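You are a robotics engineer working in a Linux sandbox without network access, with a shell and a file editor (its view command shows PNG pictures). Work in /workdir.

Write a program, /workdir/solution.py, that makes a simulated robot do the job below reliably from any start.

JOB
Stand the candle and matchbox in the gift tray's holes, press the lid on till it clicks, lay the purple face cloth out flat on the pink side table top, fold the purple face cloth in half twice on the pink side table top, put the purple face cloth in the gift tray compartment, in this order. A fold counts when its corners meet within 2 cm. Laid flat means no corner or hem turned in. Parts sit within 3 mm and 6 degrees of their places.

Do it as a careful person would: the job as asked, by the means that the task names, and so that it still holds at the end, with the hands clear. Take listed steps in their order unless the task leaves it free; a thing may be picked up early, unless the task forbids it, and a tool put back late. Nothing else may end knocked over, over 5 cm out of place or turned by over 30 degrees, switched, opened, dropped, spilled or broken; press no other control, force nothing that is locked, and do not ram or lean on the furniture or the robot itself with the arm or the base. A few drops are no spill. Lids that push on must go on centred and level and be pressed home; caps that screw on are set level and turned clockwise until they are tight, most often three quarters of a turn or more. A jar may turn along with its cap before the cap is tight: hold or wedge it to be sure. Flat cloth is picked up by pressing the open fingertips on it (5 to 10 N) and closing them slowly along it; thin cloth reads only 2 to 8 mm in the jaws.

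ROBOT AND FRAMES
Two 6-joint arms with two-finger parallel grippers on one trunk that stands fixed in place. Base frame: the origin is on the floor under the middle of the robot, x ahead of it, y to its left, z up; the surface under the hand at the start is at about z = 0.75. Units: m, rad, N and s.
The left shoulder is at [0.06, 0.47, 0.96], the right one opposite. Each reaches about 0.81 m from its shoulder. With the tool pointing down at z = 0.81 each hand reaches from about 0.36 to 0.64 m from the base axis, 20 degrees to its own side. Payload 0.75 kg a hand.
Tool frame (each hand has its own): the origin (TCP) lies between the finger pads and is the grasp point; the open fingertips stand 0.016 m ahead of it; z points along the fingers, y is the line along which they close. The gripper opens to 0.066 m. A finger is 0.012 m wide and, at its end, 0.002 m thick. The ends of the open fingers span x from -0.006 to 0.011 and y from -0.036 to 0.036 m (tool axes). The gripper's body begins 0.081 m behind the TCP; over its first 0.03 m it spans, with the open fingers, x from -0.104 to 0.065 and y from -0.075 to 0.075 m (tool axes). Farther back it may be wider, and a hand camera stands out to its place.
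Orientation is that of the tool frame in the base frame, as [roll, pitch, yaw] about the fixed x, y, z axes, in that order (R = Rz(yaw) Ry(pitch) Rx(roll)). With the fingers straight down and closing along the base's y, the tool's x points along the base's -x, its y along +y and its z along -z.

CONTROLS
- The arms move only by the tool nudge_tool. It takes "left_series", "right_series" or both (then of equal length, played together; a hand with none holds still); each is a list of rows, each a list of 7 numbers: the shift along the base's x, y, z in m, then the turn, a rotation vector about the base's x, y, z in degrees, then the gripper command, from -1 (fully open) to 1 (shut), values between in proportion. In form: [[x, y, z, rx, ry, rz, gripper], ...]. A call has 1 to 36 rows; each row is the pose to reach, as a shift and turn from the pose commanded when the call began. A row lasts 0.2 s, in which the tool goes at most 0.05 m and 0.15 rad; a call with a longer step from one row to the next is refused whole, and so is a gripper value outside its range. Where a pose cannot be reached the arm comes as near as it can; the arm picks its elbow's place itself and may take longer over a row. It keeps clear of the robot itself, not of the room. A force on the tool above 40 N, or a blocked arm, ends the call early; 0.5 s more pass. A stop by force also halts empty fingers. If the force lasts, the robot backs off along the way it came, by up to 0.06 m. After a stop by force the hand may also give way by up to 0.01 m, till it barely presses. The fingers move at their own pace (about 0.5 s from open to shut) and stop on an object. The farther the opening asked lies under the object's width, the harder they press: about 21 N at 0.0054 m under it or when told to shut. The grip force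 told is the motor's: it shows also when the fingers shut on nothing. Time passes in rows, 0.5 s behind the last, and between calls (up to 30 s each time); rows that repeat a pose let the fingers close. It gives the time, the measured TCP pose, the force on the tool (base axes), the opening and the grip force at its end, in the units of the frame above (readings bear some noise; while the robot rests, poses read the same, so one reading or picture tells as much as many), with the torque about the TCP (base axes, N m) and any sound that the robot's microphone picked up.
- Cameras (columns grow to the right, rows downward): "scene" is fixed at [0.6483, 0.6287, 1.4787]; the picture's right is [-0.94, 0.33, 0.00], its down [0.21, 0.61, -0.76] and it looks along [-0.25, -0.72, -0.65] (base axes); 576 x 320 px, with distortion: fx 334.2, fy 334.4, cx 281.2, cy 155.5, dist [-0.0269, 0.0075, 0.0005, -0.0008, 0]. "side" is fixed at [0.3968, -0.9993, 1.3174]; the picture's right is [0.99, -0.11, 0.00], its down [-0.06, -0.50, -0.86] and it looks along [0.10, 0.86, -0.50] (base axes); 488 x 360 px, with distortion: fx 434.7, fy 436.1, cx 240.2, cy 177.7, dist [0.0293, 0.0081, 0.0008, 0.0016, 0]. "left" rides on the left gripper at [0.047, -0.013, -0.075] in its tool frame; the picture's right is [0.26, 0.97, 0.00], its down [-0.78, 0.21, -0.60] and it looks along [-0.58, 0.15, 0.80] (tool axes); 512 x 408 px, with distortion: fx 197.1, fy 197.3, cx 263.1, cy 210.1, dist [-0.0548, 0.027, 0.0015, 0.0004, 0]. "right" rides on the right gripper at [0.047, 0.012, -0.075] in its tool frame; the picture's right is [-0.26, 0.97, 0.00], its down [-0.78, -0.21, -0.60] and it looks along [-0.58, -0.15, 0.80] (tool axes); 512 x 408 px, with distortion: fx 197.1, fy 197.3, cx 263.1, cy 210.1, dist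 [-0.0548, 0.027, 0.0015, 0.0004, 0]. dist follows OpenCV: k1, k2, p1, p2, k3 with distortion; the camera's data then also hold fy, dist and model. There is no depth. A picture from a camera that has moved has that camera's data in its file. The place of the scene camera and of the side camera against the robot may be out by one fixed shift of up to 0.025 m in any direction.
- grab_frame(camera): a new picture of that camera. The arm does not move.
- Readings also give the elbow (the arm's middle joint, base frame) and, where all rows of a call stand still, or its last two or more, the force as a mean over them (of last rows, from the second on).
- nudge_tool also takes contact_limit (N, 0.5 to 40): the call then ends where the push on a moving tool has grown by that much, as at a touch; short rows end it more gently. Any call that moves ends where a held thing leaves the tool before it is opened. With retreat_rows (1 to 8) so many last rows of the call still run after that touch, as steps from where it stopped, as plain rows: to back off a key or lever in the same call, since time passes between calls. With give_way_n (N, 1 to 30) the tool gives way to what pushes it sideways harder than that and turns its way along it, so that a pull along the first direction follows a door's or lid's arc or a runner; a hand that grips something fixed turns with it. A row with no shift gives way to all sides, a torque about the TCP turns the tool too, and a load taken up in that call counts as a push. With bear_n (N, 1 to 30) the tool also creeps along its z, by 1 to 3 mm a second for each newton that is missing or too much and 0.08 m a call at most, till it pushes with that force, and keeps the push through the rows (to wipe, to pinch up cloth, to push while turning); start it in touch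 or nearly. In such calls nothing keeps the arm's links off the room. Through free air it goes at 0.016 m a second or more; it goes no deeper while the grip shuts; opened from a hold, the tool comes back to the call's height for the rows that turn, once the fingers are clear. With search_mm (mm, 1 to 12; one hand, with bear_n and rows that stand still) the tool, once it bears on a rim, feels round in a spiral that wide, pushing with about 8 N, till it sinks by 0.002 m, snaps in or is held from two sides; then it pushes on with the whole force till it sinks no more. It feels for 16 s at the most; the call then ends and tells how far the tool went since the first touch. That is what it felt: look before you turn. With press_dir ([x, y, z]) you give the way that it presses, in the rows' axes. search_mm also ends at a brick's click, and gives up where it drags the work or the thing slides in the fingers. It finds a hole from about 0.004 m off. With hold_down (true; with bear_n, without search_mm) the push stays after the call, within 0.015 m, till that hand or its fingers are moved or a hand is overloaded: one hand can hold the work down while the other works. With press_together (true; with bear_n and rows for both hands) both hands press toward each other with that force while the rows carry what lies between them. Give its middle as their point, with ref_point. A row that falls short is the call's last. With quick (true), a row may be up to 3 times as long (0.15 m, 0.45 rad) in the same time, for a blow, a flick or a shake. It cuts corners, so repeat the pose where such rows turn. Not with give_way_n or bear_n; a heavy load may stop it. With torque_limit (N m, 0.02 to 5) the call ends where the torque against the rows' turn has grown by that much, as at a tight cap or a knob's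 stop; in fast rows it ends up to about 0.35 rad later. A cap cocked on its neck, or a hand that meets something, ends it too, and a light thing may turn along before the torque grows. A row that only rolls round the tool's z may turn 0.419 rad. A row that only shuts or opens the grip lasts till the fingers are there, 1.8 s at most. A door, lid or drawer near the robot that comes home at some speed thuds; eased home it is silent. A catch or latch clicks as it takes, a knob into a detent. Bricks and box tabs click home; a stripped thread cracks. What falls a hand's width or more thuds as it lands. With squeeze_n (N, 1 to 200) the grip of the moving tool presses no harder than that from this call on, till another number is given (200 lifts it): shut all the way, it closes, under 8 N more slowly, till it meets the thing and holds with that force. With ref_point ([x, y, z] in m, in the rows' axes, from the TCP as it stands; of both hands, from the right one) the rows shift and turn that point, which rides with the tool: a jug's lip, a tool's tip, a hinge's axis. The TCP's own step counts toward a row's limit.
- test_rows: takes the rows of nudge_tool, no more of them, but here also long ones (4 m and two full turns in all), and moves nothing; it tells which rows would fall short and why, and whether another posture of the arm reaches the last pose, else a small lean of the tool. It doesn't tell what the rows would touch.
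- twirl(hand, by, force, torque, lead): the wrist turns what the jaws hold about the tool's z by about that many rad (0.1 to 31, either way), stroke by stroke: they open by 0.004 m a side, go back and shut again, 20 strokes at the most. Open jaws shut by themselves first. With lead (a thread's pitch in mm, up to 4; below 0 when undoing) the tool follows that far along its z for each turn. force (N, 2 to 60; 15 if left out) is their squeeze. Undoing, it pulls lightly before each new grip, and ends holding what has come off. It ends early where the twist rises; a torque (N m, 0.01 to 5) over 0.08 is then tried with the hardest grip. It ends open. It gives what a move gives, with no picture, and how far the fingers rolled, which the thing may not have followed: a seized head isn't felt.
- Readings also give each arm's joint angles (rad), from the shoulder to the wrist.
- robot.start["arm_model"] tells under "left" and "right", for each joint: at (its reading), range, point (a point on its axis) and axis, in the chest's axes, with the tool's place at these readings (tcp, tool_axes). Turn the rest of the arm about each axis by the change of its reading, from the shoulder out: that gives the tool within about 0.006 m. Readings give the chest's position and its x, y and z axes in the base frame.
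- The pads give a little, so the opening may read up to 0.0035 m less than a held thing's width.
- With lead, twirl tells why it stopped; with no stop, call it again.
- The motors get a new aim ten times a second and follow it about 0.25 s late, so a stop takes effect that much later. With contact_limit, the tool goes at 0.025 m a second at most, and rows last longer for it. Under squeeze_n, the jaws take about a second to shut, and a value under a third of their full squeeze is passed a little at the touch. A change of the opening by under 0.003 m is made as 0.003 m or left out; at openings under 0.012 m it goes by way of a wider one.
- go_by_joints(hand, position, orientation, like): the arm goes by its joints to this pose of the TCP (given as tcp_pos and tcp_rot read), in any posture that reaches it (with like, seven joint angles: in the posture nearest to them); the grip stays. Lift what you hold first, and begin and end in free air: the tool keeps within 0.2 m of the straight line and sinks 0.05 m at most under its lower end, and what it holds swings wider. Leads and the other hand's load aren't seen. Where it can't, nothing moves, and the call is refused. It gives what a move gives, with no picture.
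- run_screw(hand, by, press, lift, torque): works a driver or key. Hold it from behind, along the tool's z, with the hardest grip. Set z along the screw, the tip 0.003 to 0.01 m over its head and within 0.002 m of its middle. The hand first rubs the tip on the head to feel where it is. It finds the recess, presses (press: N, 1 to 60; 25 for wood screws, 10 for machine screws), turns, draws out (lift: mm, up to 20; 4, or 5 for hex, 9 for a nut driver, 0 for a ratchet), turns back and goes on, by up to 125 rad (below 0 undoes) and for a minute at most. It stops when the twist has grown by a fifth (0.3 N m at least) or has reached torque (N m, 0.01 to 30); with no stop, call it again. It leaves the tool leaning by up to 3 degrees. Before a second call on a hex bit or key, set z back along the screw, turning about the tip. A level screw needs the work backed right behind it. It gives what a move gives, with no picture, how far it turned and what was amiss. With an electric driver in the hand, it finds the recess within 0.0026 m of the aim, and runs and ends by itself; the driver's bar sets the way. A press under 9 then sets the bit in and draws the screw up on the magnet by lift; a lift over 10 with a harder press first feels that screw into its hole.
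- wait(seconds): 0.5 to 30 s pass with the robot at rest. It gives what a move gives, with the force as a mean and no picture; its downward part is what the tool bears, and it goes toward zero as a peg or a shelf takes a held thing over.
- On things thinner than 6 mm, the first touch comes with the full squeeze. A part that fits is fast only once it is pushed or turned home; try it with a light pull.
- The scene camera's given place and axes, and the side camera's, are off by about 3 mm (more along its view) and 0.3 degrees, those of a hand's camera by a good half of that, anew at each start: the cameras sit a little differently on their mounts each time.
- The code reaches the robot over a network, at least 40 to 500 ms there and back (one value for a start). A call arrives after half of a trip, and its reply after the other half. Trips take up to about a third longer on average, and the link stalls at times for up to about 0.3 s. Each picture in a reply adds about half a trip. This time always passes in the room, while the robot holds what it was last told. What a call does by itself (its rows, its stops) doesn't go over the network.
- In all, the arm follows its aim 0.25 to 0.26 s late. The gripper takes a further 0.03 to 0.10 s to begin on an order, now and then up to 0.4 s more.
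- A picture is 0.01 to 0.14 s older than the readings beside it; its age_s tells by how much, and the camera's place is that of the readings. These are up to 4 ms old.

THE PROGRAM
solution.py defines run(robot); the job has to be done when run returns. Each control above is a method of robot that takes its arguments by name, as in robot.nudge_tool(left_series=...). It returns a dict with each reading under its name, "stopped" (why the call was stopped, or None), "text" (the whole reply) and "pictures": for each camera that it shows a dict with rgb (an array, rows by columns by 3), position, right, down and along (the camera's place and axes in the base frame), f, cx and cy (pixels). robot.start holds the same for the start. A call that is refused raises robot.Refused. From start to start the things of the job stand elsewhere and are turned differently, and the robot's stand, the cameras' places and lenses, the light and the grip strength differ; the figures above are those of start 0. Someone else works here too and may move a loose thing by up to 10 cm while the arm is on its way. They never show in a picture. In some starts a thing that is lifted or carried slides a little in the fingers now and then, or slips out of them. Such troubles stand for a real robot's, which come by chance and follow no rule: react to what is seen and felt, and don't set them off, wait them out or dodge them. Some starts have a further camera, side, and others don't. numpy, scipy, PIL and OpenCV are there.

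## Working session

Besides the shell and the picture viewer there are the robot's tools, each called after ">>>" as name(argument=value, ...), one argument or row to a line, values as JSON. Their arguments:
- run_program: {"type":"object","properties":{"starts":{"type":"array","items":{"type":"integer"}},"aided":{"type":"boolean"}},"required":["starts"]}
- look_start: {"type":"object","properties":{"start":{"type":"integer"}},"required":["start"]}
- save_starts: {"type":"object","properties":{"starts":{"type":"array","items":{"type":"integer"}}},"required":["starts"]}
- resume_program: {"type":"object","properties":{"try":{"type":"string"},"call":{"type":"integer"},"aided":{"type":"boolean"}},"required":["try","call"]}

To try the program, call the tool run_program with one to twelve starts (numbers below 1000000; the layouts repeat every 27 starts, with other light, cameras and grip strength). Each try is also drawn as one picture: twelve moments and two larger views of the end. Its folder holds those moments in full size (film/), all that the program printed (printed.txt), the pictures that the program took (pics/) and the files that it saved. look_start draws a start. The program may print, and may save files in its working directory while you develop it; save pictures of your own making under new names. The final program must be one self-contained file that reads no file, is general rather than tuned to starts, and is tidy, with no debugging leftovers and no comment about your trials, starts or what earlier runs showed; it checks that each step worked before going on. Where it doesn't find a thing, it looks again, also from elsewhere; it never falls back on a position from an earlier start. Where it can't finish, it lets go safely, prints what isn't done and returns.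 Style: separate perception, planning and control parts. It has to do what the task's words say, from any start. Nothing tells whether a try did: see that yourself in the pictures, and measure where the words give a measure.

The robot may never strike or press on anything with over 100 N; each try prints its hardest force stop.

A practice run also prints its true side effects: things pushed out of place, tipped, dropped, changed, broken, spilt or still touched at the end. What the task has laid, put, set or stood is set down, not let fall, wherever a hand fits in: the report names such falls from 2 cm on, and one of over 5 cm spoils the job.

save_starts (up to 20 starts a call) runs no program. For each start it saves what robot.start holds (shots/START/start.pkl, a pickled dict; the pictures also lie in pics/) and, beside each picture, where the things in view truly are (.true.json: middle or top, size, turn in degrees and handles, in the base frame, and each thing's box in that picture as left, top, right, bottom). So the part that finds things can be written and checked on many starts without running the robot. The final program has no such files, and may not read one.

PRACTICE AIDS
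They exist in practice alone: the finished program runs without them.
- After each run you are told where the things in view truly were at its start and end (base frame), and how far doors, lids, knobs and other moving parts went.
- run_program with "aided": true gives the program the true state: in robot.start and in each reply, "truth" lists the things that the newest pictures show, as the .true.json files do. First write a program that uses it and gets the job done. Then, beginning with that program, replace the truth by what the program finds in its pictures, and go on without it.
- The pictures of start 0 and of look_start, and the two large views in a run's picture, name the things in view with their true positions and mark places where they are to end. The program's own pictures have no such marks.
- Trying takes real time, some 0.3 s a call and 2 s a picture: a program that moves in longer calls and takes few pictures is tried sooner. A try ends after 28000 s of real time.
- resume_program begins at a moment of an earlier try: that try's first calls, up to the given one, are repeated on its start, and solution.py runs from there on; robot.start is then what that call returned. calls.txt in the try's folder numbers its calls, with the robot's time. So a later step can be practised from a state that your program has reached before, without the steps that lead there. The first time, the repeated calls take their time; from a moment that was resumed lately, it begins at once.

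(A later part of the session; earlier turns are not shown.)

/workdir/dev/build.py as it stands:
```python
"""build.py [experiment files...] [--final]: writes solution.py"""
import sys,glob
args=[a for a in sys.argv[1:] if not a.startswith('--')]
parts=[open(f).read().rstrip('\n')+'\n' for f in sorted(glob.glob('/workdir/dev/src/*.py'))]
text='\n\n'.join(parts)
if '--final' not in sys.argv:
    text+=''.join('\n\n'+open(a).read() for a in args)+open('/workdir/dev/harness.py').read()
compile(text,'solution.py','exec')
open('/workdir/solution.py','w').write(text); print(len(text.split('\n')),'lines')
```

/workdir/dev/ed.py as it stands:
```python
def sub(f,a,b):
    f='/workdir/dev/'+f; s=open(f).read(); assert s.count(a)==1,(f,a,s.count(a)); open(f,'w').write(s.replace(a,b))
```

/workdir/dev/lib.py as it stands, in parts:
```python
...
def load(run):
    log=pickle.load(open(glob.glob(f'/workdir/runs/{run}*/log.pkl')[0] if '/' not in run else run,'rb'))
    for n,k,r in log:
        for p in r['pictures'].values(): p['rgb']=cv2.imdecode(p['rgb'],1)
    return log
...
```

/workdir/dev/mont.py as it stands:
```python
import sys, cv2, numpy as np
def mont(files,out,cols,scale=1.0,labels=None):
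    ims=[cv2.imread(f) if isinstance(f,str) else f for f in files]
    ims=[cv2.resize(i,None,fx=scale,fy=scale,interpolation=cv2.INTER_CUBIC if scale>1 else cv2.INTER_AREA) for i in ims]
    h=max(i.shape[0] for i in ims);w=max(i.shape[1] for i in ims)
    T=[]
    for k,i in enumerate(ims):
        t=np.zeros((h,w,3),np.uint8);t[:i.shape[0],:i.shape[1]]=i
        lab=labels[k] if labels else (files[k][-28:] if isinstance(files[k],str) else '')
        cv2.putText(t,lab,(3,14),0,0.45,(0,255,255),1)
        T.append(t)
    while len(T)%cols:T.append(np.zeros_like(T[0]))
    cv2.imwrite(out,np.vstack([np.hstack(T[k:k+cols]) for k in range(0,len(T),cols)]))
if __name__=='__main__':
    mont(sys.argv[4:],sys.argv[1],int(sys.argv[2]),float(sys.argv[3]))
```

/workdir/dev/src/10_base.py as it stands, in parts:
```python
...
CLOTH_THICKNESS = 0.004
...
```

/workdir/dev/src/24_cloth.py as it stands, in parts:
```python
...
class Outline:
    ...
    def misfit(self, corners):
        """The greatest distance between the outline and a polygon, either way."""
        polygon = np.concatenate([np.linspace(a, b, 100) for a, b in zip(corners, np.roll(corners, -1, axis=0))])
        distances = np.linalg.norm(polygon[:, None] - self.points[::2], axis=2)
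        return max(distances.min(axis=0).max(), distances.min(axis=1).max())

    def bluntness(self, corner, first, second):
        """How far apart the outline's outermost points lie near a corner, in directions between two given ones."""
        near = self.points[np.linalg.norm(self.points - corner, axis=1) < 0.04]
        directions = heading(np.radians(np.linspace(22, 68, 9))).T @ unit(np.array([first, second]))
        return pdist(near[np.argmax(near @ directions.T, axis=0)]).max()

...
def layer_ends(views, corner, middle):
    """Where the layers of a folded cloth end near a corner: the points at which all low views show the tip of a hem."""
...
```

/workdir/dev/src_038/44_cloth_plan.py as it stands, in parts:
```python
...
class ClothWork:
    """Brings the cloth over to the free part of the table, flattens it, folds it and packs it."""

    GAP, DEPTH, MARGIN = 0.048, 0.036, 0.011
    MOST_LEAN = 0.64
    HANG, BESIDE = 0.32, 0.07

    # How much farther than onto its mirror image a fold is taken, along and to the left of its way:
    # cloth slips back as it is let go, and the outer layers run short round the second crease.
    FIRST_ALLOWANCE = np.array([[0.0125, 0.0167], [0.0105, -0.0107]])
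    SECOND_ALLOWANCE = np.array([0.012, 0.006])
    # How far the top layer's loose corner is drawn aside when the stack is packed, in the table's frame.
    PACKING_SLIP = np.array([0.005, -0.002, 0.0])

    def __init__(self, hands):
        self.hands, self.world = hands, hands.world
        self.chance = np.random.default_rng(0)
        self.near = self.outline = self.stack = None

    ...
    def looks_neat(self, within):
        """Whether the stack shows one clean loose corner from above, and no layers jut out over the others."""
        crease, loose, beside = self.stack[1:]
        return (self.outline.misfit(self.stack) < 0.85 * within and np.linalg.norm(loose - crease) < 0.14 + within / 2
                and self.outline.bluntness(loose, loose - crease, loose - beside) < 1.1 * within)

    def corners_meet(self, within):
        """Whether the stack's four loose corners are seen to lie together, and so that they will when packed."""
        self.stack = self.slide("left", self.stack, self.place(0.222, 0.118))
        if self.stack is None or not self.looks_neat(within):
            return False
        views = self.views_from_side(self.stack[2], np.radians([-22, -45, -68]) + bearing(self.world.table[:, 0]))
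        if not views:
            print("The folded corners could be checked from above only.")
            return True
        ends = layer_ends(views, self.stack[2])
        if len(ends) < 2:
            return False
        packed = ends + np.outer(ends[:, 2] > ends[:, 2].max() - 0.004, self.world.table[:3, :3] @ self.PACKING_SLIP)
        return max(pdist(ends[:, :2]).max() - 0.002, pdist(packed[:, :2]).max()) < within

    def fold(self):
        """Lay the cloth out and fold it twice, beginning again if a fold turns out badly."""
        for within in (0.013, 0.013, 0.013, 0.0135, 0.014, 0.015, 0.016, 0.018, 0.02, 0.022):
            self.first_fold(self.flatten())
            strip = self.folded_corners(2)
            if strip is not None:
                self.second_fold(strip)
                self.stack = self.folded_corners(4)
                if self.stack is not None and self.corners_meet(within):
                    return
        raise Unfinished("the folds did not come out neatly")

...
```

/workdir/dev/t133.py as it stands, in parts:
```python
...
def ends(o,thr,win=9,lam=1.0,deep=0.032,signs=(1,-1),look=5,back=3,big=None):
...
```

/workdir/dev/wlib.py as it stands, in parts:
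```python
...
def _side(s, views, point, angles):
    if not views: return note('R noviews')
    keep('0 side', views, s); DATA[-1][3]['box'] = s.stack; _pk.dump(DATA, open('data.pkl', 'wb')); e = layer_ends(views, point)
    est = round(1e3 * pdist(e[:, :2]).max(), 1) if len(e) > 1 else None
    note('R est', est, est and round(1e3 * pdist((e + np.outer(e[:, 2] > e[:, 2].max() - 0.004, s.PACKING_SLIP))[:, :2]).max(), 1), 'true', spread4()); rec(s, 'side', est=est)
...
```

```bash
cd /workdir; python3 - <<'E'
exec(open('/workdir/dev/ed.py').read())
f='src/44_cloth_plan.py'
sub(f,'''[[0.0125, 0.0167], [0.0105, -0.0107]]''','''[[0.0115, 0.0155], [0.0105, -0.0107]]''')
sub(f,'''np.array([0.012, 0.006])''','''np.array([0.009, 0.001])''')
sub(f,'''        return (self.outline.misfit(self.stack) < 0.85 * within and np.linalg.norm(loose - crease) < 0.14 + within / 2
                and self.outline.bluntness(loose, loose - crease, loose - beside) < 1.1 * within)
''','''        return (self.outline.misfit(self.stack) < 0.8 * within and np.linalg.norm(loose - crease) < 0.14 + 0.45 * within
                and self.outline.bluntness(loose, loose - crease, loose - beside) < within)
''')
sub(f,'''        ends = layer_ends(views, self.stack[2])
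        if len(ends) < 2:
            return False
''','''        ends = layer_ends(views, self.stack[2], self.stack.mean(axis=0))
        if not len(ends) or np.ptp(ends[:, 2]) < 3 * CLOTH_THICKNESS:
            return False
''')
sub(f,'''(0.013, 0.013, 0.013, 0.0135, 0.014, 0.015, 0.016, 0.018, 0.02, 0.022)''','''[0.0143] * 4 + [0.0148, 0.015, 0.0155, 0.016, 0.017, 0.018, 0.02, 0.022]''')
sub('wlib.py','e = layer_ends(views, point)','e = layer_ends(views, point, s.stack.mean(axis=0))')
E
cat dev/src/30_control.py dev/src/40_start.py dev/src/50_run.py; grep -n maximum_filter1d dev/src/*
```

```text
# ======================================================================================
# Control
# ======================================================================================

def in_steps(tracks, shift, angle):
    """Lists of poses, filled in alike so that no step is longer than a shift or an angle."""
    filled = [track[:1] for track in tracks]
    for legs in zip(*(zip(track, track[1:]) for track in tracks)):
        twists = np.array([twist_between(*leg) for leg in legs])
        count = int((np.linalg.norm(twists.reshape(-1, 2, 3), axis=2) / [shift, angle]).max()) + 1
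        for poses, (start, _), twist in zip(filled, legs, twists):
            poses += [twisted(start, twist * (k + 1) / count) for k in range(count)]
    return filled


class Hands:
    """Moves the arms to corrected poses, takes pictures and keeps the world up to date."""

    LONGEST = 0.59
    FRICTION = np.array([3.5, 12, 8, 2, 3, 4.5]) / 1000

    def __init__(self, robot, world):
        self.robot, self.world, self.heard = robot, world, ""
        self.gap = {side: FULL_OPENING for side in SIDES}
        self.lag = {side: np.zeros(6) for side in SIDES}

    def posture(self, side, tip, rotation=None, spare=np.zeros(3)):
        """A pose with the fingertips at tip, leaning away from a rotation no more than the arm's reach needs.

        From there the hand can go on by the shift spare.
        """
        azimuth = self.world.linkage[side].azimuth(tip)
        rotation = upright(azimuth) if rotation is None else rotation
        for lean in np.arange(0, 0.91, 0.02):
            pose = tip_pose(tip, leaning(rotation, lean, azimuth))
            if self.reaches(side, pose) and self.reaches(side, shifted(pose, spare)):
                break
        return pose

    def reaches(self, side, pose):
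        return self.world.linkage[side].stretch(pose) < self.LONGEST

    def may_flip(self, side, pose):
        """Whether a pose has the wrist so straight, or bent so far back, that it would flip over on the way."""
        twist, bend = self.world.linkage[side].inverse(pose, self.world.angles[side])[3:5]
        return abs(bend) < 0.35 or bend * np.cos(twist) < -0.1

    def _nudge(self, series, **options):
        reply = self.robot.nudge_tool(**{side + "_series": rows for side, rows in series.items()}, **options)
        self.world.take_readings(reply)
        self.heard += str(reply.get("heard", ""))
        if reply["stopped"] or "bear_n" in options:
            self.lag.update({side: np.zeros(6) for side in series})
        return reply

    def _row(self, side, twist=np.zeros(6)):
        grip = np.clip(1 - 2 * self.gap[side] / FULL_OPENING, -1, 1)
        return [float(value) for value in np.r_[twist[:3], np.degrees(twist[3:]), grip]]

    def _aims(self, side, poses):
        """What to command for each pose: its reading, led by the lag that friction gives each joint."""
        linkage, lag = self.world.linkage[side], self.lag[side]
        angles = last = linkage.inverse(poses[0], self.world.angles[side])
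        aims = []
        for pose in poses:
            reading, angles = self.world.reading_for(side, pose, angles)
            moved = np.abs(angles - last) > 0.001
            lag, last = np.where(moved, np.sign(angles - last) * self.FRICTION, lag), np.where(moved, angles, last)
            aims.append(twisted(reading, linkage.forward(angles)[1] @ lag))
        self.lag[side] = lag
        return aims

    def follow(self, paths, pace=0.035, **options):
        """Take the hands together through their lists of poses. Tells whether nothing stopped them."""
        sides = list(paths)
        tracks = in_steps([[self.world.tool(side)] + list(paths[side]) for side in sides], pace, 0.12)
        aims = in_steps([self._aims(side, track[:23]) for side, track in zip(sides, tracks)], 0.049, 0.147)
        series = {side: [self._row(side, twist_between(track[0], pose)) for pose in track[1:37]]
                  for side, track in zip(sides, aims)}
        if self._nudge(series, **options)["stopped"]:
            return False
        return len(tracks[0]) <= 23 or self.follow({side: track[23:] for side, track in zip(sides, tracks)}, pace, **options)

    def miss(self, side, pose):
        """How far the hand is from a pose, with a turn counted as the shift it makes 4 cm away."""
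        twist = twist_between(self.world.tool(side), pose)
        return np.hypot(np.linalg.norm(twist[:3]), 0.04 * np.linalg.norm(twist[3:]))

    def settle(self, goals, within=0.0015, tries=3):
        """Move to poses, and correct for what the soft joints fall short."""
        for attempt in range(tries):
            paths = {side: [pose] for side, pose in goals.items() if self.miss(side, pose) > within + 0.0002 * attempt}
            if not paths or not self.follow(paths, 0.02):
                break

    def route(self, side, goal, height):
        """Poses that lead up to a height over the table, across, and down to a goal."""
        linkage, now = self.world.linkage[side], self.world.tool(side)
        ends = [shifted(pose, UP * max(0, TABLE_Z + height - carry(pose, FINGERTIP)[2])) for pose in (now, goal)]
        tips = [carry(pose, FINGERTIP) for pose in ends]
        rolls = [wrap(yaw_of(pose) - linkage.azimuth(tip)) for pose, tip in zip(ends, tips)]
        middle = np.mean(tips, axis=0)
        halfway = frame(turn(UP * (np.mean(rolls) - rolls[0] + linkage.azimuth(middle) - linkage.azimuth(tips[0])))
                        @ now[:3, :3], np.mean(ends, axis=0)[:3, 3])
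        way = ends[:1] + [halfway] * int(abs(rolls[1] - rolls[0]) > 2) + ends[1:]
        return [self.within_reach(side, pose) for pose in way] + [goal]

    def within_reach(self, side, pose):
        linkage = self.world.linkage[side]
        excess = max(0, linkage.stretch(pose) - self.LONGEST - 0.005)
        return shifted(pose, -1.1 * excess * np.r_[heading(linkage.azimuth(pose[:3, 3])), 0])

    def travel(self, goals, height=0.11, pace=0.04):
        routes = {side: self.route(side, goal, height) for side, goal in goals.items()}
        longest = max(map(len, routes.values()))
        return self.follow({side: way[:1] * (longest - len(way)) + way for side, way in routes.items()}, pace)

    def swing(self, side, pose, angles):
        """Go by the joints to a pose in free air, in the posture nearest to some angles. Tells whether it went."""
        reading, angles = self.world.reading_for(side, pose, angles)
        orientation = Rotation.from_matrix(reading[:3, :3]).as_euler("xyz")
        try:
            reply = self.robot.go_by_joints(hand=side, position=reading[:3, 3].tolist(),
                                            orientation=orientation.tolist(), like=np.insert(angles, 2, 0).tolist())
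        except self.robot.Refused:
            return False
        self.world.take_readings(reply)
        self.lag[side] = np.zeros(6)
        return not reply["stopped"]

    def shift(self, sides, shift, pace=0.02):
        return self.follow({side: [self.within_reach(side, shifted(self.world.tool(side), shift))] for side in sides}, pace)

    def grip(self, sides, gap, rows=1, drift=None, **options):
        """Bring the jaws to a gap, in as many equal steps as rows, while each hand drifts by a twist."""
        series, start = {side: [] for side in sides}, dict(self.gap)
        for share in np.linspace(0, 1, rows + 1)[1:]:
            for side in sides:
                self.gap[side] = start[side] + share * (gap - start[side])
                series[side].append(self._row(side, share * (drift[side] if drift else np.zeros(6))))
        return self._nudge(series, **options)

    def press(self, sides, force, seconds=1.0, **options):
        """Creep straight down and bear on what is there."""
        series = {side: [self._row(side)] * int(np.ceil(seconds / 0.2)) for side in sides}
        return self._nudge(series, bear_n=force, press_dir=[0, 0, -1], **options)

    def touch(self, poses, force):
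        """Come down gently to poses just over a surface, and bear on it."""
        self.follow({side: [shifted(pose, UP * rise) for rise in (0.025, 0.012, 0)] for side, pose in poses.items()}, 0.012)
        self.press(list(poses), force, 0.8)

    def slide_jaws(self, still, gap, force, scoop=0.0):
        """Shut or open the jaws while they bear down, so that the finger that lies a given way stays put.

        The hand may turn by the angle scoop meanwhile, which keeps the other finger low.
        """
        drift = {side: np.r_[way * (0.6 * (self.gap[side] - gap) - 0.03 * scoop), scoop * np.cross(way, UP)]
                 for side, way in still.items()}
        self.grip(list(still), gap, 4, drift, bear_n=force, press_dir=[0, 0, -1])
        self.grip(list(still), gap)

    def drag(self, side, twist, force):
        """Shift and turn a hand while it bears down."""
        count = int(np.linalg.norm(twist * [1, 1, 1, 0.2, 0.2, 0.2]) / 0.012) + 2
        rows = [self._row(side, share * twist) for share in np.linspace(0, 1, count)[1:]]
        self._nudge({side: rows}, bear_n=force, press_dir=[0, 0, -1])

    def rest(self, side, height=0.2):
        """A pose out of the other hand's way."""
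        across = 0.42 if side == "left" else -0.15
        return self.posture(side, carry(self.world.table, [0.1 - TABLE_HALF[0], across, height]))

    def holds(self, side):
        return self.world.opening[side] > self.gap[side] + 0.0012

    def viewpoint(self, side, target, distance, lean=0.0):
        """A hand pose whose camera has a point in the clear part of its picture."""
        mount = self.world.mount[side]
        spot = carry(mount, distance * unit(np.array([0.0, -0.55, 1.0])))
        yaw = self.world.linkage[side].azimuth(target)
        for lean in np.arange(lean, 1.0, 0.04):
            rotation = hand_pose(target, yaw, lean)[:3, :3]
            pose = frame(rotation, target - rotation @ spot)
            if self.reaches(side, pose):
                break
        return pose

    def picture(self, camera):
        return self.robot.grab_frame(camera=camera)["pictures"][camera]

    def look(self, side, covered=None):
        """Take a picture with a hand's camera and calibrate the arm by it, but for what is covered in it."""
        view = self.world.hand_view(side, self.picture(side))
        if covered:
            view.covered = covered(view)
        self.world.register([view])
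        if view.tray_match < 0.25:
            self.world.refind_tray(view, View(self.picture("scene")))
        return view

    def look_at(self, side, target, distance, lean=0.0):
        self.travel({side: self.viewpoint(side, target, distance, lean)})
        return self.look(side)

# ======================================================================================
# Planning
# ======================================================================================

def get_bearings(hands):
    """Find the table and the tray, and calibrate both arms by them."""
    world, pictures = hands.world, hands.robot.start["pictures"]
    for attempt in range(4):
        first = [world.hand_view(side, pictures[side]) for side in SIDES]
        views = [View(pictures["scene"])] + first
        if world.find_table(views) and world.find_tray(views):
            hands.travel({"left": hands.viewpoint("left", world.in_tray([0, 0.12]), 0.33),
                          "right": hands.viewpoint("right", world.in_tray([0, -0.2]), 0.4)})
            second = [world.hand_view(side, hands.picture(side)) for side in SIDES]
            if world.calibrate(first + second):
                for view in second:
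                    world.register([view])
                if world.orient_tray(second[1]):
                    return
        hands.travel({side: hands.posture(side, at_height([0.35 + 0.04 * attempt, sign * (0.4 - 0.06 * attempt)], 0.3))
                      for side, sign in zip(SIDES, (1, -1))}, 0.2)
        pictures = {camera: hands.picture(camera) for camera in ("scene",) + SIDES}
    raise Unfinished("the tray was not found")


def lookouts(world):
    """Points to look at, one after another, so as to see all of the table that the right hand works on."""
    spots = [(-0.1, -0.36), (0.07, -0.13), (0.09, -0.42), (-0.1, -0.1), (-0.15, -0.5), (0.0, 0.1)]
    return list(carry(world.table, np.c_[spots, np.zeros(len(spots))]))
def withdraw(hands):
    """Set down whatever is held, and take the hands clear of the work."""
    for side in SIDES:
        if hands.holds(side):
            hands.follow({side: [shifted(hands.world.tool(side), UP * (TABLE_Z - hands.world.tip(side)[2]))]}, contact_limit=8)
            hands.grip([side], FULL_OPENING, 3)
    hands.travel({side: hands.rest(side) for side in SIDES}, 0.15)


def run(robot):
    hands = Hands(robot, World(robot.start))
    parts, cloth = PartWork(hands), ClothWork(hands)
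    steps = [("find the tray", lambda: get_bearings(hands)),
             ("look over the table", parts.take_stock),
             ("stand the candle in its hole", lambda: parts.fit(CANDLE)),
             ("stand the matchbox in its slot", lambda: parts.fit(MATCHBOX)),
             ("put the lid on", lambda: parts.fit(LID)),
             ("press the lid home", parts.press_lid),
             ("lay the cloth out and fold it twice", cloth.fold),
             ("put the cloth in the compartment", cloth.stow)]
    for done, (_, step) in enumerate(steps):
        try:
            step()
        except (Unfinished, robot.Refused) as trouble:
            print(f"Stopped: {trouble}. Not done: {'; '.join(name for name, _ in steps[done:])}.")
            break
    withdraw(hands)
dev/src/10_base.py:14:from scipy.ndimage import gaussian_filter1d, map_coordinates, maximum_filter, maximum_filter1d
dev/src/24_cloth.py:117:        peaks = (sharpness > -0.65) & (sharpness == maximum_filter1d(sharpness, 25, mode="wrap"))
```

```bash
cd /workdir; cat > dev/t140.py <<'E'
exec(open('/workdir/dev/lib.py').read())
for f in sorted(glob.glob('/workdir/runs/038*/data.pkl')):
    D=pickle.load(open(f,'rb')); s=''
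    for tag,vs,near,c in D:
        if tag=='survey1':
            T=np.array(c['own_corners']); s+=' %d%s'%(c['lies_open']*100,'' if T[:,1].max()<0.4 and T[:,2].min()>0.745 and T[:,0].max()<0.66 else '(x%.2f y%.2f z%.2f)'%(T[:,0].max(),T[:,1].max(),T[:,2].min()))
        elif tag=='survey2': s+=' |'
    print(f[-12:-9],s)
E
python3 dev/t140.py; grep -h STRETCH runs/038*/trace.txt | awk '{print $NF}' | sort -n | tr '\n' ' '; grep -hc "NOLIFT" runs/038*/trace.txt | tr '\n' ' '; grep -hc "LOST" runs/038*/trace.txt | tr '\n' ' '
```

```text
131  35(x0.67 y-0.41 z0.75) 38 56 100 |
132  32 42 98 | 27 30 54 66 93 100 75 59 51 62 100 | 27 36 56 100 | 26 31 28 44 98 100 |
133  34(x0.68 y-0.38 z0.75) 50 74 90 99 |
134  33(x0.68 y-0.38 z0.75) 47 52 56 100 |
135  36(x0.71 y-0.42 z0.75) 37 64 94 100 | 26 28 52(x0.49 y0.26 z0.74) 53 52 56 59 48 100 | 27 28 28 28 31 78 100 | 27 26 28 39 93 100 100 |
136  34(x0.69 y-0.43 z0.75) 55 94 100 | 27 53(x0.55 y0.18 z0.73) 64 100 | 28 31 43 99 100 | 26 32 34 60 100 |
137  33 20 37 62 100 | 27 30 39 68 100 |
138  33(x0.69 y-0.39 z0.75) 40 100 | 26 31 52(x0.50 y0.27 z0.74) 40 66 100 | 27 28 44 63 100 |
139  33 38 63 85 100 | 26 41 84 77 66 100 |
140  32 45 86 100 |
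141  35(x0.67 y-0.35 z0.75) 44(x0.54 y0.19 z0.67) 99 100 | 28 41 48 48 100 | 26 43 99 | 27 25 43 49 61 100 | 28 46 57 100 |
142  34(x0.69 y-0.40 z0.75) 44 67 100 | 26 30 50 100 100 | 27 38 33 48 99 84 56 86 100 | 26 28 42 78 82 83 100 |
155.0 161.0 201.0 210.0 213.0 214.0 217.0 218.0 220.0 221.0 222.0 227.0 228.0 228.0 229.0 230.0 231.0 232.0 232.0 234.0 235.0 236.0 237.0 239.0 239.0 240.0 240.0 240.0 241.0 241.0 242.0 242.0 242.0 243.0 243.0 244.0 245.0 245.0 245.0 245.0 246.0 246.0 246.0 246.0 247.0 247.0 248.0 249.0 250.0 251.0 251.0 252.0 252.0 252.0 253.0 253.0 253.0 254.0 255.0 255.0 256.0 257.0 257.0 257.0 257.0 257.0 258.0 258.0 258.0 259.0 259.0 259.0 260.0 260.0 260.0 262.0 262.0 263.0 263.0 264.0 265.0 265.0 265.0 265.0 265.0 268.0 0 0 0 0 2 0 0 0 0 0 0 0 0 0 0 0 0 0 0 0 0 0 0 0 
```

```bash
cd /workdir; cat dev/src/42_part_plan.py
```

```text
@dataclass
class Fit:
    """Where a part goes in the tray: past a rim and down to a seat. The fingers take it depth below its top."""

    showing: Solid
    place: np.ndarray
    rim: float
    seat: float
    depth: float


CANDLE_TOP = TRAY_FLOOR + CANDLE.size[2]
FITS = {CANDLE: Fit(CANDLE.sunk(TRAY_HEIGHT - TRAY_FLOOR), ROUND_HOLE, TRAY_HEIGHT, TRAY_FLOOR, 0.023),
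        MATCHBOX: Fit(MATCHBOX.sunk(TRAY_HEIGHT - TRAY_FLOOR), SLOT, TRAY_HEIGHT, TRAY_FLOOR, 0.012),
        LID: Fit(LID, ROUND_HOLE, CANDLE_TOP, CANDLE_TOP - 0.012, 0.010)}


class PartWork:
    """Finds the candle, the matchbox and the lid, and fits them with the right hand."""

    SIDE = "right"
    LEANS = (-0.72, 0.92)
    PECKS = 8

    def __init__(self, hands):
        self.hands, self.world = hands, hands.world
        self.poses, self.seated, self.cloth = {}, set(), np.zeros((0, 3))
        self.held, self.lid_top = None, UP

    # ---- Looking

    def look_round(self, spot):
        """Look at a spot, and note the loose things that stand there. Returns the view and the parts in it."""
        view, seen = self.hands.look_at(self.SIDE, spot, 0.37), {}
        for solid in FITS:
            pose = None if solid in self.seated else Sighting(view, solid, self.world).search()
            if pose is not None and all(np.linalg.norm((pose - other)[:2, 3]) > 0.03 for other in seen.values()):
                seen[solid] = pose
        self.poses.update(seen)
        self.cloth = max(self.cloth, cloth_points(view, self.world), key=len)
        return view, seen

    def take_stock(self):
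        self.hands.travel({"left": self.hands.rest("left")})
        for spot in lookouts(self.world)[:2]:
            self.look_round(spot)

    def inspect(self, solid, view, standing):
        """The pose of a part that may have fallen: spotted in a view, and then made out from close by."""
        others = [(other, pose) for other, pose in self.poses.items() if other is not solid]
        for rough in (Sighting(view, solid, self.world, others).search_fallen(), standing):
            if rough is not None:
                close = self.hands.look_at(self.SIDE, rough[:3, 3], 0.18, 0.2)
                pose = Sighting(close, solid, self.world, others).search_fallen([rough[:3, 3]])
                if pose is not None and self.world.is_work_area(pose[None, :3, 3]).all():
                    return pose
        return None

    def find(self, solid, wary):
        """Where a part is. Unless wary, it is taken to stand if it seems to."""
        last = [at_height(self.poses[solid][:3, 3])] if solid in self.poses else []
        for wary, spot in product((wary, True), last + lookouts(self.world)):
            view, seen = self.look_round(spot)
            pose = self.inspect(solid, view, seen.get(solid)) if wary else seen.get(solid)
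            if pose is not None:
                return upside_down(pose) if solid is LID and pose[:3, 2] @ self.lid_top < -0.5 else pose
        raise Unfinished(f"the {solid.name} was not found")

    def sight(self, solid, pose):
        """A close look at a part that is thought to be at a pose."""
        view = self.hands.look(self.SIDE, lambda view: grown(solid.silhouette(view, pose), 4))
        view.hidden &= ~shrunk(solid.silhouette(view, pose), 4) | view.dark
        return Sighting(view, solid, self.world)

    def check_hold(self, solid):
        """Measure anew how the part sits in the jaws. Tells whether it is still there."""
        if self.hands.holds(self.SIDE):
            sighting = self.sight(solid, self.world.tool(self.SIDE) @ self.held)
            tool = self.world.tool(self.SIDE)
            self.held = invert(tool) @ sighting.in_jaws(tool @ self.held, tool)
        return self.hands.holds(self.SIDE)

    def obstacles(self, but):
        """Points on the tops of the things on the table, all but one part."""
        corners = rectangle(TRAY_HALF)
        wall = np.concatenate([np.linspace(a, b, 50) for a, b in zip(corners, np.roll(corners, 1, axis=0))])
        parts = [carry(pose, solid.corners) for solid, pose in self.poses.items() if solid is not but]
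        return np.concatenate([carry(self.world.tray, np.c_[wall, np.full(len(wall), TRAY_HEIGHT)]), self.cloth] + parts)

    # ---- Picking up

    def strain(self, hand, gap, obstacles):
        """How awkward a pose of the hand is, by its lean, its roll and its nearness to things."""
        nearby = (hand, shifted(hand, UP * 0.03), backed(hand, 0.04))
        if not all(self.hands.reaches(self.SIDE, pose) for pose in nearby) or self.hands.may_flip(self.SIDE, hand):
            return np.inf
        points = np.r_[hand_points(hand, gap), hand_points(backed(hand, 0.08), gap)[-10:]]
        roll = wrap(yaw_of(hand) - self.world.linkage[self.SIDE].azimuth(hand[:3, 3]))
        crowding = max(0, 0.014 - room_over(points, obstacles)) / 0.007
        sinking = max(0, np.max(TABLE_Z + self.world.floor(points) + 0.003 - points[:, 2])) / 0.002
        return abs(lean_of(hand)) + 0.1 * abs(roll) + crowding ** 2 + sinking ** 2 + 3 * self.world.is_cluttered(points).any()

    def jaw_lines(self, solid, pose):
        """The lines along which the jaws may close on a part, each with the gap for it and a handicap."""
        across = np.r_[heading(self.world.linkage[self.SIDE].azimuth(pose[:3, 3]) + np.pi / 2), 0]
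        if not solid.is_round:
            lines = [(pose[:3, 1], solid.size[1] + 0.016, 0.0), (pose[:3, 0], FULL_OPENING, 0.6)]
        elif abs(pose[2, 2]) > 0.98:
            lines = [(turn(UP * roll) @ across, FULL_OPENING, 0.0) for roll in np.radians(np.arange(-89, 90, 14.8))]
        else:
            lines = [(unit(np.cross(UP, pose[:3, 2])), FULL_OPENING, 0.0)]
        return [(line * np.copysign(1, line @ across), gap, handicap + 2 * abs(line[2]))
                for line, gap, handicap in lines if abs(line[2]) < 0.75]

    def plan_grasp(self, solid, pose):
        """The hand's pose and the gap of its jaws that take a part with the least strain, or None.

        One that has fallen is taken by its middle, with a lean from which the hand can stand it up.
        """
        depth, obstacles, grasps = FITS[solid].depth, self.obstacles(solid), []
        pad, pasts, least = pose[:3, 3], (0.008, 0.003, -0.003), self.LEANS[0]
        if stands(pose):
            pad, pasts, least = pad + UP * (solid.size[2] - depth) / 2, (depth / 2,), 0
        for (line, gap, handicap), lean, past in product(self.jaw_lines(solid, pose), np.arange(least, self.LEANS[1], 0.03), pasts):
            rotation = closing_along(line, lean)
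            hand = tip_pose(pad + rotation[:, 2] * past, rotation)
            righted = lean_of(invert(pose) @ hand)
            handicap += 3 * abs(righted - np.clip(righted, *self.LEANS)) + 60 * (pasts[0] - past)
            grasps.append((handicap + self.strain(hand, gap, obstacles), hand, gap))
        cost, hand, gap = min(grasps, key=lambda grasp: grasp[0])
        return (hand, gap) if cost < np.inf else None

    def back_off(self, distance=0.07):
        self.hands.follow({self.SIDE: [backed(self.world.tool(self.SIDE), distance)]}, 0.015)

    def pick_up(self, solid, pose, sure_of_top=False):
        """Take a part, looking on the way whether it is still where it was. Tells whether it is held."""
        hands, side, plan = self.hands, self.SIDE, self.plan_grasp(solid, pose)
        if plan is None:
            return False
        grasp, hands.gap[side] = plan
        clear, self.poses[solid] = FITS[solid].depth + (0.012 if stands(pose) else 0.025), pose
        for back, reach in ((0.09, 0.025), (clear, 0.012), (0.0, 0.005)):
            if back > clear:
                hands.travel({side: hands.within_reach(side, backed(grasp, back))})
            else:
                hands.settle({side: backed(grasp, clear)}, 0.002)
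                hands.settle({side: backed(grasp, back)}, 0.003, 1)
            sighting = self.sight(solid, pose)
            if not stands(pose) and not sure_of_top and sighting.seems_reversed(pose):
                self.back_off()
                return self.pick_up(solid, upside_down(pose), True)
            seen = sighting.track(pose, reach, 0.45 if stands(pose) else 0.25)
            if seen is None and (stands(pose) or back > clear):
                self.back_off()
                return False
            if seen is not None:
                grasp, pose = (seen @ invert(pose)) @ grasp, seen
                self.poses[solid] = pose
        hands.settle({side: grasp}, 0.003, 2)
        width = solid.size[1] if hands.gap[side] < solid.size[0] else solid.size[0]
        hands.grip([side], 0, 3)
        if abs(self.world.opening[side] + 0.001 - width) > 0.004:
            self.release(max(width, self.world.opening[side]))
            return False
        seen = self.sight(solid, pose).track(pose, 0.005)
        self.held = invert(self.world.tool(side)) @ (pose if seen is None else seen)
        return True

    def release(self, width):
        self.hands.grip([self.SIDE], min(FULL_OPENING, width + 0.016), 3)
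        self.back_off()

    # ---- Putting in

    def aligned(self, solid):
        """The rotation in which the held part goes in, with the least roll of the hand."""
        tool = self.world.tool(self.SIDE)
        yaw = self.world.linkage[self.SIDE].azimuth(self.world.in_tray(FITS[solid].place))
        yaw = bearing((tool @ self.held)[:, 0]) + yaw - yaw_of(tool)
        return turn(UP * (yaw if solid.is_round else yaw + wrap(bearing(self.world.tray[:, 1]) - yaw, np.pi)))

    def carry_over(self, solid, goal):
        """Bring the held part to a pose, no higher than the things on its way need."""
        pose, obstacles = self.world.tool(self.SIDE) @ self.held, self.obstacles(solid)
        way = np.linspace(pose[:2, 3], goal[:2, 3], 40)
        passed = np.linalg.norm(obstacles[:, None, :2] - way, axis=2).min(axis=1) < 0.055
        rise = obstacles[passed, 2].max(initial=TABLE_Z + TRAY_HEIGHT) + 0.012 - solid.lowest(pose)
        height = self.world.tip(self.SIDE)[2] - TABLE_Z + rise
        return self.hands.travel({self.SIDE: goal @ invert(self.held)}, height, 0.02)

    def foot(self, solid):
        return solid.lowest(self.world.tool(self.SIDE) @ self.held) - TABLE_Z

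    def put_in(self, solid):
        """Line the held part up over its place and lower it; if it meets the rim, lift it and aim anew.

        Tells whether it went in. A lid that never does is taken to be upside down.
        """
        hands, side, fit = self.hands, self.SIDE, FITS[solid]

        def goal(height, offset=np.zeros(2)):
            return solid.resting(self.world.in_tray(fit.place + offset), self.aligned(solid), height)

        def hand_at(height, offset):
            return goal(height, offset) @ invert(self.held)

        for peck in range(self.PECKS):
            offset = 0.0006 * peck ** 0.7 * heading(2.4 * peck)
            for _ in range(3):
                if hands.holds(side) and hands.miss(side, hand_at(fit.rim + 0.006, offset)) > 0.015:
                    self.carry_over(solid, goal(fit.rim + 0.014))
                    self.check_hold(solid)
            if hands.holds(side):
                hands.settle({side: hand_at(fit.rim + 0.006, offset)}, 0.001)
            if not self.check_hold(solid):
                return False
            hands.settle({side: hand_at(fit.rim + 0.003, offset)}, 0.0008, 6)
            hands.follow({side: [hand_at(fit.rim - 0.006, offset)]}, 0.003)
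            aimed = self.held
            if self.foot(solid) < fit.rim - 0.002 and self.world.upthrust[side] < 5.5 + 0.5 * peck:
                hands.shift([side], UP * min(0, fit.seat - self.foot(solid)), 0.004)
                hands.press([side], 5)
                if self.is_home(solid):
                    return True
            hands.shift([side], UP * (fit.rim + 0.007 - self.foot(solid)), 0.006)
            if not self.check_hold(solid) or not solid.is_round and tilt_of(invert(aimed) @ self.held) > 0.1:
                return False
        if solid is LID:
            self.held = upside_down(self.held)
        return False

    def is_home(self, solid):
        """Whether the held part is so far in that it will come to rest on its seat."""
        fit = FITS[solid]
        self.check_hold(fit.showing)
        return self.foot(solid) < fit.seat + 0.42 * (fit.rim - fit.seat)

    def roomy_spots(self, solid):
        """Places on the bare table to put a part down, each with a handicap for want of room or of easy reach."""
        grid = np.array(list(product(np.arange(-0.18, 0.12, 0.03), np.arange(-0.53, -0.1, 0.03), [0])))
        spots, obstacles = carry(self.world.table, grid), self.obstacles(solid)
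        room = np.linalg.norm(spots[:, None, :2] - obstacles[:, :2], axis=2).min(axis=1) * (self.world.floor(spots) == 0)
        away = np.linalg.norm(spots[:, :2] - self.world.linkage[self.SIDE].shoulder[:2], axis=1)
        handicaps = 6 * np.abs(away - 0.37) + 20 * np.maximum(0, 0.1 - room)
        return [(spots[k], handicaps[k]) for k in np.argsort(handicaps)[:40]]

    def set_aside(self, solid):
        """Stand the held part on the bare table. If the hand cannot turn it that far, it lays it there, side on."""
        hands, side, obstacles, places = self.hands, self.SIDE, self.obstacles(solid), []
        lean, rolls = lean_of(invert(self.held)), (-90, -45, 0, 45, 90)
        while abs(lean - np.clip(lean, *self.LEANS)) > 0.3:
            lean, rolls = lean - np.sign(lean) * np.pi / 2, (-90, 90)
        for (spot, handicap), roll in product(self.roomy_spots(solid), np.radians(rolls)):
            line = np.r_[heading(self.world.linkage[side].azimuth(spot) + roll + np.pi / 2), 0]
            pose = solid.resting(spot, closing_along(line, np.clip(lean, *self.LEANS)) @ self.held[:3, :3], 0.005)
            places.append((handicap + self.strain(pose @ invert(self.held), solid.size[0], obstacles), pose))
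        pose = min(places, key=lambda place: place[0])[1]
        aloft = hands.posture(side, at_height(self.world.tip(side), 0.1), upright(yaw_of(self.world.tool(side))))
        for goal in (aloft, shifted(pose, UP * 0.015) @ invert(self.held)):
            if hands.holds(side):
                hands.travel({side: goal}, 0.1, 0.02)
        if self.check_hold(solid):
            hands.settle({side: pose @ invert(self.held)}, 0.002)
            hands.press([side], 4)

    def let_go(self, solid):
        """Open the jaws, and note where the part was last held."""
        self.poses[solid], holds = self.world.tool(self.SIDE) @ self.held, self.hands.holds(self.SIDE)
        if solid is LID:
            self.lid_top = self.poses[LID][:3, 2] if holds else UP
        self.release(self.world.opening[self.SIDE] if holds else FULL_OPENING)

    def home(self, solid):
        fit = FITS[solid]
        return solid.resting(self.world.in_tray(fit.place), self.world.tray[:3, :3] @ turn(UP * np.pi / 2), fit.seat)

    def is_seated(self, solid):
        """Whether the part is seen in its place, from one of two points of view."""
        if np.linalg.norm(self.poses[solid][:2, 3] - self.home(solid)[:2, 3]) > 0.05:
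            return False
        for distance, lean in ((0.22, 0.3), (0.17, 0.1)):
            view = self.hands.look_at(self.SIDE, self.home(solid)[:3, 3], distance, lean)
            pose = Sighting(view, FITS[solid].showing, self.world).track(self.home(solid), 0.004, 0.2)
            if pose is not None and np.linalg.norm(pose[:3, 3] - self.home(solid)[:3, 3]) < 0.0035:
                return True
        return False

    def fit(self, solid):
        """Put a part in its place, and see that it is there. One that has fallen over is first stood up."""
        self.hands.heard = ""
        for attempt in range(12):
            pose = self.find(solid, attempt > 0)
            if not self.pick_up(solid, pose):
                continue
            if not (stands(pose) and self.put_in(solid)) and self.hands.holds(self.SIDE):
                self.set_aside(solid)
            self.let_go(solid)
            if self.is_seated(solid):
                self.seated.add(solid)
                self.poses[solid] = self.home(solid)
                self.world.hole_level = CANDLE_TOP
                return
        raise Unfinished(f"the {solid.name} is not in its place")

    def press_lid(self):
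        """Press the shut fingers on the middle of the lid, harder each time, until it clicks."""
        hands, side = self.hands, self.SIDE
        hands.grip([side], 0)
        for force in (18, 25, 32, 36):
            if "snap" in hands.heard:
                return
            top = hands.posture(side, self.world.in_tray(ROUND_HOLE, CANDLE_TOP + 0.006))
            hands.settle({side: shifted(top, UP * 0.02)})
            self.sight(LID, self.poses[LID])
            hands.settle({side: hands.posture(side, self.world.in_tray(ROUND_HOLE, CANDLE_TOP + 0.006))})
            hands.press([side], force, 2.0)
            self.back_off(0.04)
        if "snap" not in hands.heard:
            raise Unfinished("the lid did not click")
```

```bash
cd /workdir; python3 dev/build.py --final; python3 -m pyflakes solution.py 2>&1 | head; python3 - <<'E'
import re,ast
s=open('/workdir/solution.py').read(); t=ast.parse(s)
names=[n.name for n in ast.walk(t) if isinstance(n,(ast.FunctionDef,ast.ClassDef))]+[x.id for n in t.body if isinstance(n,ast.Assign) for a in n.targets for x in ast.walk(a) if isinstance(x,ast.Name)]+[a.asname or a.name for n in t.body if isinstance(n,(ast.Import,ast.ImportFrom)) for a in n.names]
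print('unused',[n for n in set(names) if len(re.findall(r'\b%s\b'%re.escape(n),s))<2])
print('attrs',[a for a in set(re.findall(r'self\.(\w+)',s)) if len(re.findall(r'\b%s\b'%a,s))<2])
print('longest',max(map(len,s.split('\n'))),sum(len(l)>120 for l in s.split('\n')))
print([l.strip() for l in s.split('\n') if 'print(' in l or 'open(' in l])
print('\n'.join(l.strip() for l in s.split('\n') if '#' in l and '====' not in l))
E
```

```text
2258 lines
python3.13: No module named pyflakes
unused []
attrs []
longest 132 24
['print("The folded corners could be checked from above only.")', 'print(f"Stopped: {trouble}. Not done: {\'; \'.join(name for name, _ in steps[done:])}.")']
# Sizes of the things, in metres. The tray's frame has its y towards the compartment.
# What the hands keep clear of: the front and the height of the robot's platform, and the parts
# of the table, in its frame, from an x and a y on, that hold other things up to a height.
# The gripper, in its tool frame. A finger's outline is given for zero opening: both corners of
# its tip and a point on each of the two edges that lead back from them. The body's is one half.
# Geometry
# Perception
# Colours are held as log(red / green), log(blue / green), log(brightness) and the amount of yellow.
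# An edge is known by the way in which these change outwards.
# Control
# Planning
# ---- Looking
# ---- Picking up
# ---- Putting in
# How much farther than onto its mirror image a fold is taken, along and to the left of its way:
# cloth slips back as it is let go, and the outer layers run short round the second crease.
# How far the top layer's loose corner is drawn aside when the stack is packed, in the table's frame.
# ---- Looking
# ---- Picking up and letting go
# ---- Flattening
# ---- Folding
# The pinches' depth is mirrored. Across the way, the hem between them pulls the corners into line.
# With the leading finger a little lower, it smooths the end down as the jaws open.
# ---- Packing
```

```bash
cd /workdir; cp solution.py /tmp/before.py; awk 'length>120 {print FILENAME":"FNR":"$0}' dev/src/*.py | sed 's#dev/src/##'
```

```text
20_view.py:437:        system = system - system[:, play] @ np.linalg.solve(system[np.ix_(play, play)] + np.diag(self.PLAY_SD ** -2), system[play])
22_parts.py:27:        counts = np.maximum(1, np.linalg.norm(view.project(hull + runs) - view.project(hull), axis=1) // 2.5).astype(int)
22_parts.py:33:                np.r_[unit(points - pose[:3, 3]), outwards @ pose[:3, :3].T], np.arange(len(points) + len(inner)) >= len(points))
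22_parts.py:162:        """Move the part's edges onto those of the picture; spread says how far it may shift along and turn about some axes.
22_parts.py:214:        """The pose in which the part, so turned, rests at a point of the plan. Only upright will it stay on the candle."""
22_parts.py:216:        floor = np.minimum(self.world.floor(xy[:2] + 0.85 * corners[:, :2]), np.inf if stands(rotation) else TRAY_HEIGHT)
24_cloth.py:148:    """How much each pixel looks like the tip of a hem: bluer than all that lies round it at these angles over its left."""
30_control.py:82:        return len(tracks[0]) <= 23 or self.follow({side: track[23:] for side, track in zip(sides, tracks)}, pace, **options)
30_control.py:132:        return self.follow({side: [self.within_reach(side, shifted(self.world.tool(side), shift))] for side in sides}, pace)
30_control.py:150:        self.follow({side: [shifted(pose, UP * rise) for rise in (0.025, 0.012, 0)] for side, pose in poses.items()}, 0.012)
42_part_plan.py:88:        return np.concatenate([carry(self.world.tray, np.c_[wall, np.full(len(wall), TRAY_HEIGHT)]), self.cloth] + parts)
42_part_plan.py:101:        return abs(lean_of(hand)) + 0.1 * abs(roll) + crowding ** 2 + sinking ** 2 + 3 * self.world.is_cluttered(points).any()
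42_part_plan.py:124:        for (line, gap, handicap), lean, past in product(self.jaw_lines(solid, pose), np.arange(least, self.LEANS[1], 0.03), pasts):
42_part_plan.py:243:        room = np.linalg.norm(spots[:, None, :2] - obstacles[:, :2], axis=2).min(axis=1) * (self.world.floor(spots) == 0)
44_cloth_plan.py:101:        poses = [frame(rotation, at_height(point - 0.165 * heading(angle), 0.037) - rotation @ world.mount["left"][:3, 3])
44_cloth_plan.py:148:        goals.update({pinch.side: hands.within_reach(pinch.side, shifted(pinch.pose, UP * height)) for pinch in pinches})
44_cloth_plan.py:154:        close = corner and pinch.corner.doubt is not None and self.plan_pinch(pinch.side, corner, pinch.inward, pinch.gap)
44_cloth_plan.py:185:        hands.follow({side: [pose, shifted(pose, UP * 0.02 - 0.05 * pose[:3, 2])] for side, pose in poses.items()}, 0.02)
44_cloth_plan.py:219:            ((0.06, 0.17), (0.06, 0.23), (0.27, 0.08)) if side == "right" else ((0.26, 0.33), (0.23, 0.29), (0.05, 0.08))))
44_cloth_plan.py:251:                                   heading(bearing(hem) + share * swing) * (span - share * max(0.01, span - 0.2)), height,
44_cloth_plan.py:338:            single = min(filter(None, singles), key=lambda pinch: pinch.corner.doubt + self.chance.normal(), default=None)
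44_cloth_plan.py:454:        spin = wrap(bearing(self.world.tray[:, 0]) - bearing(corners[1] + corners[2] - corners[0] - corners[3]), np.pi / 2)
44_cloth_plan.py:515:            hands.follow({"right": [hands.posture("right", at_height(*step), pinch.pose[:3, :3]) for step in steps]}, 0.015)
50_run.py:5:            hands.follow({side: [shifted(hands.world.tool(side), UP * (TABLE_Z - hands.world.tip(side)[2]))]}, contact_limit=8)
```

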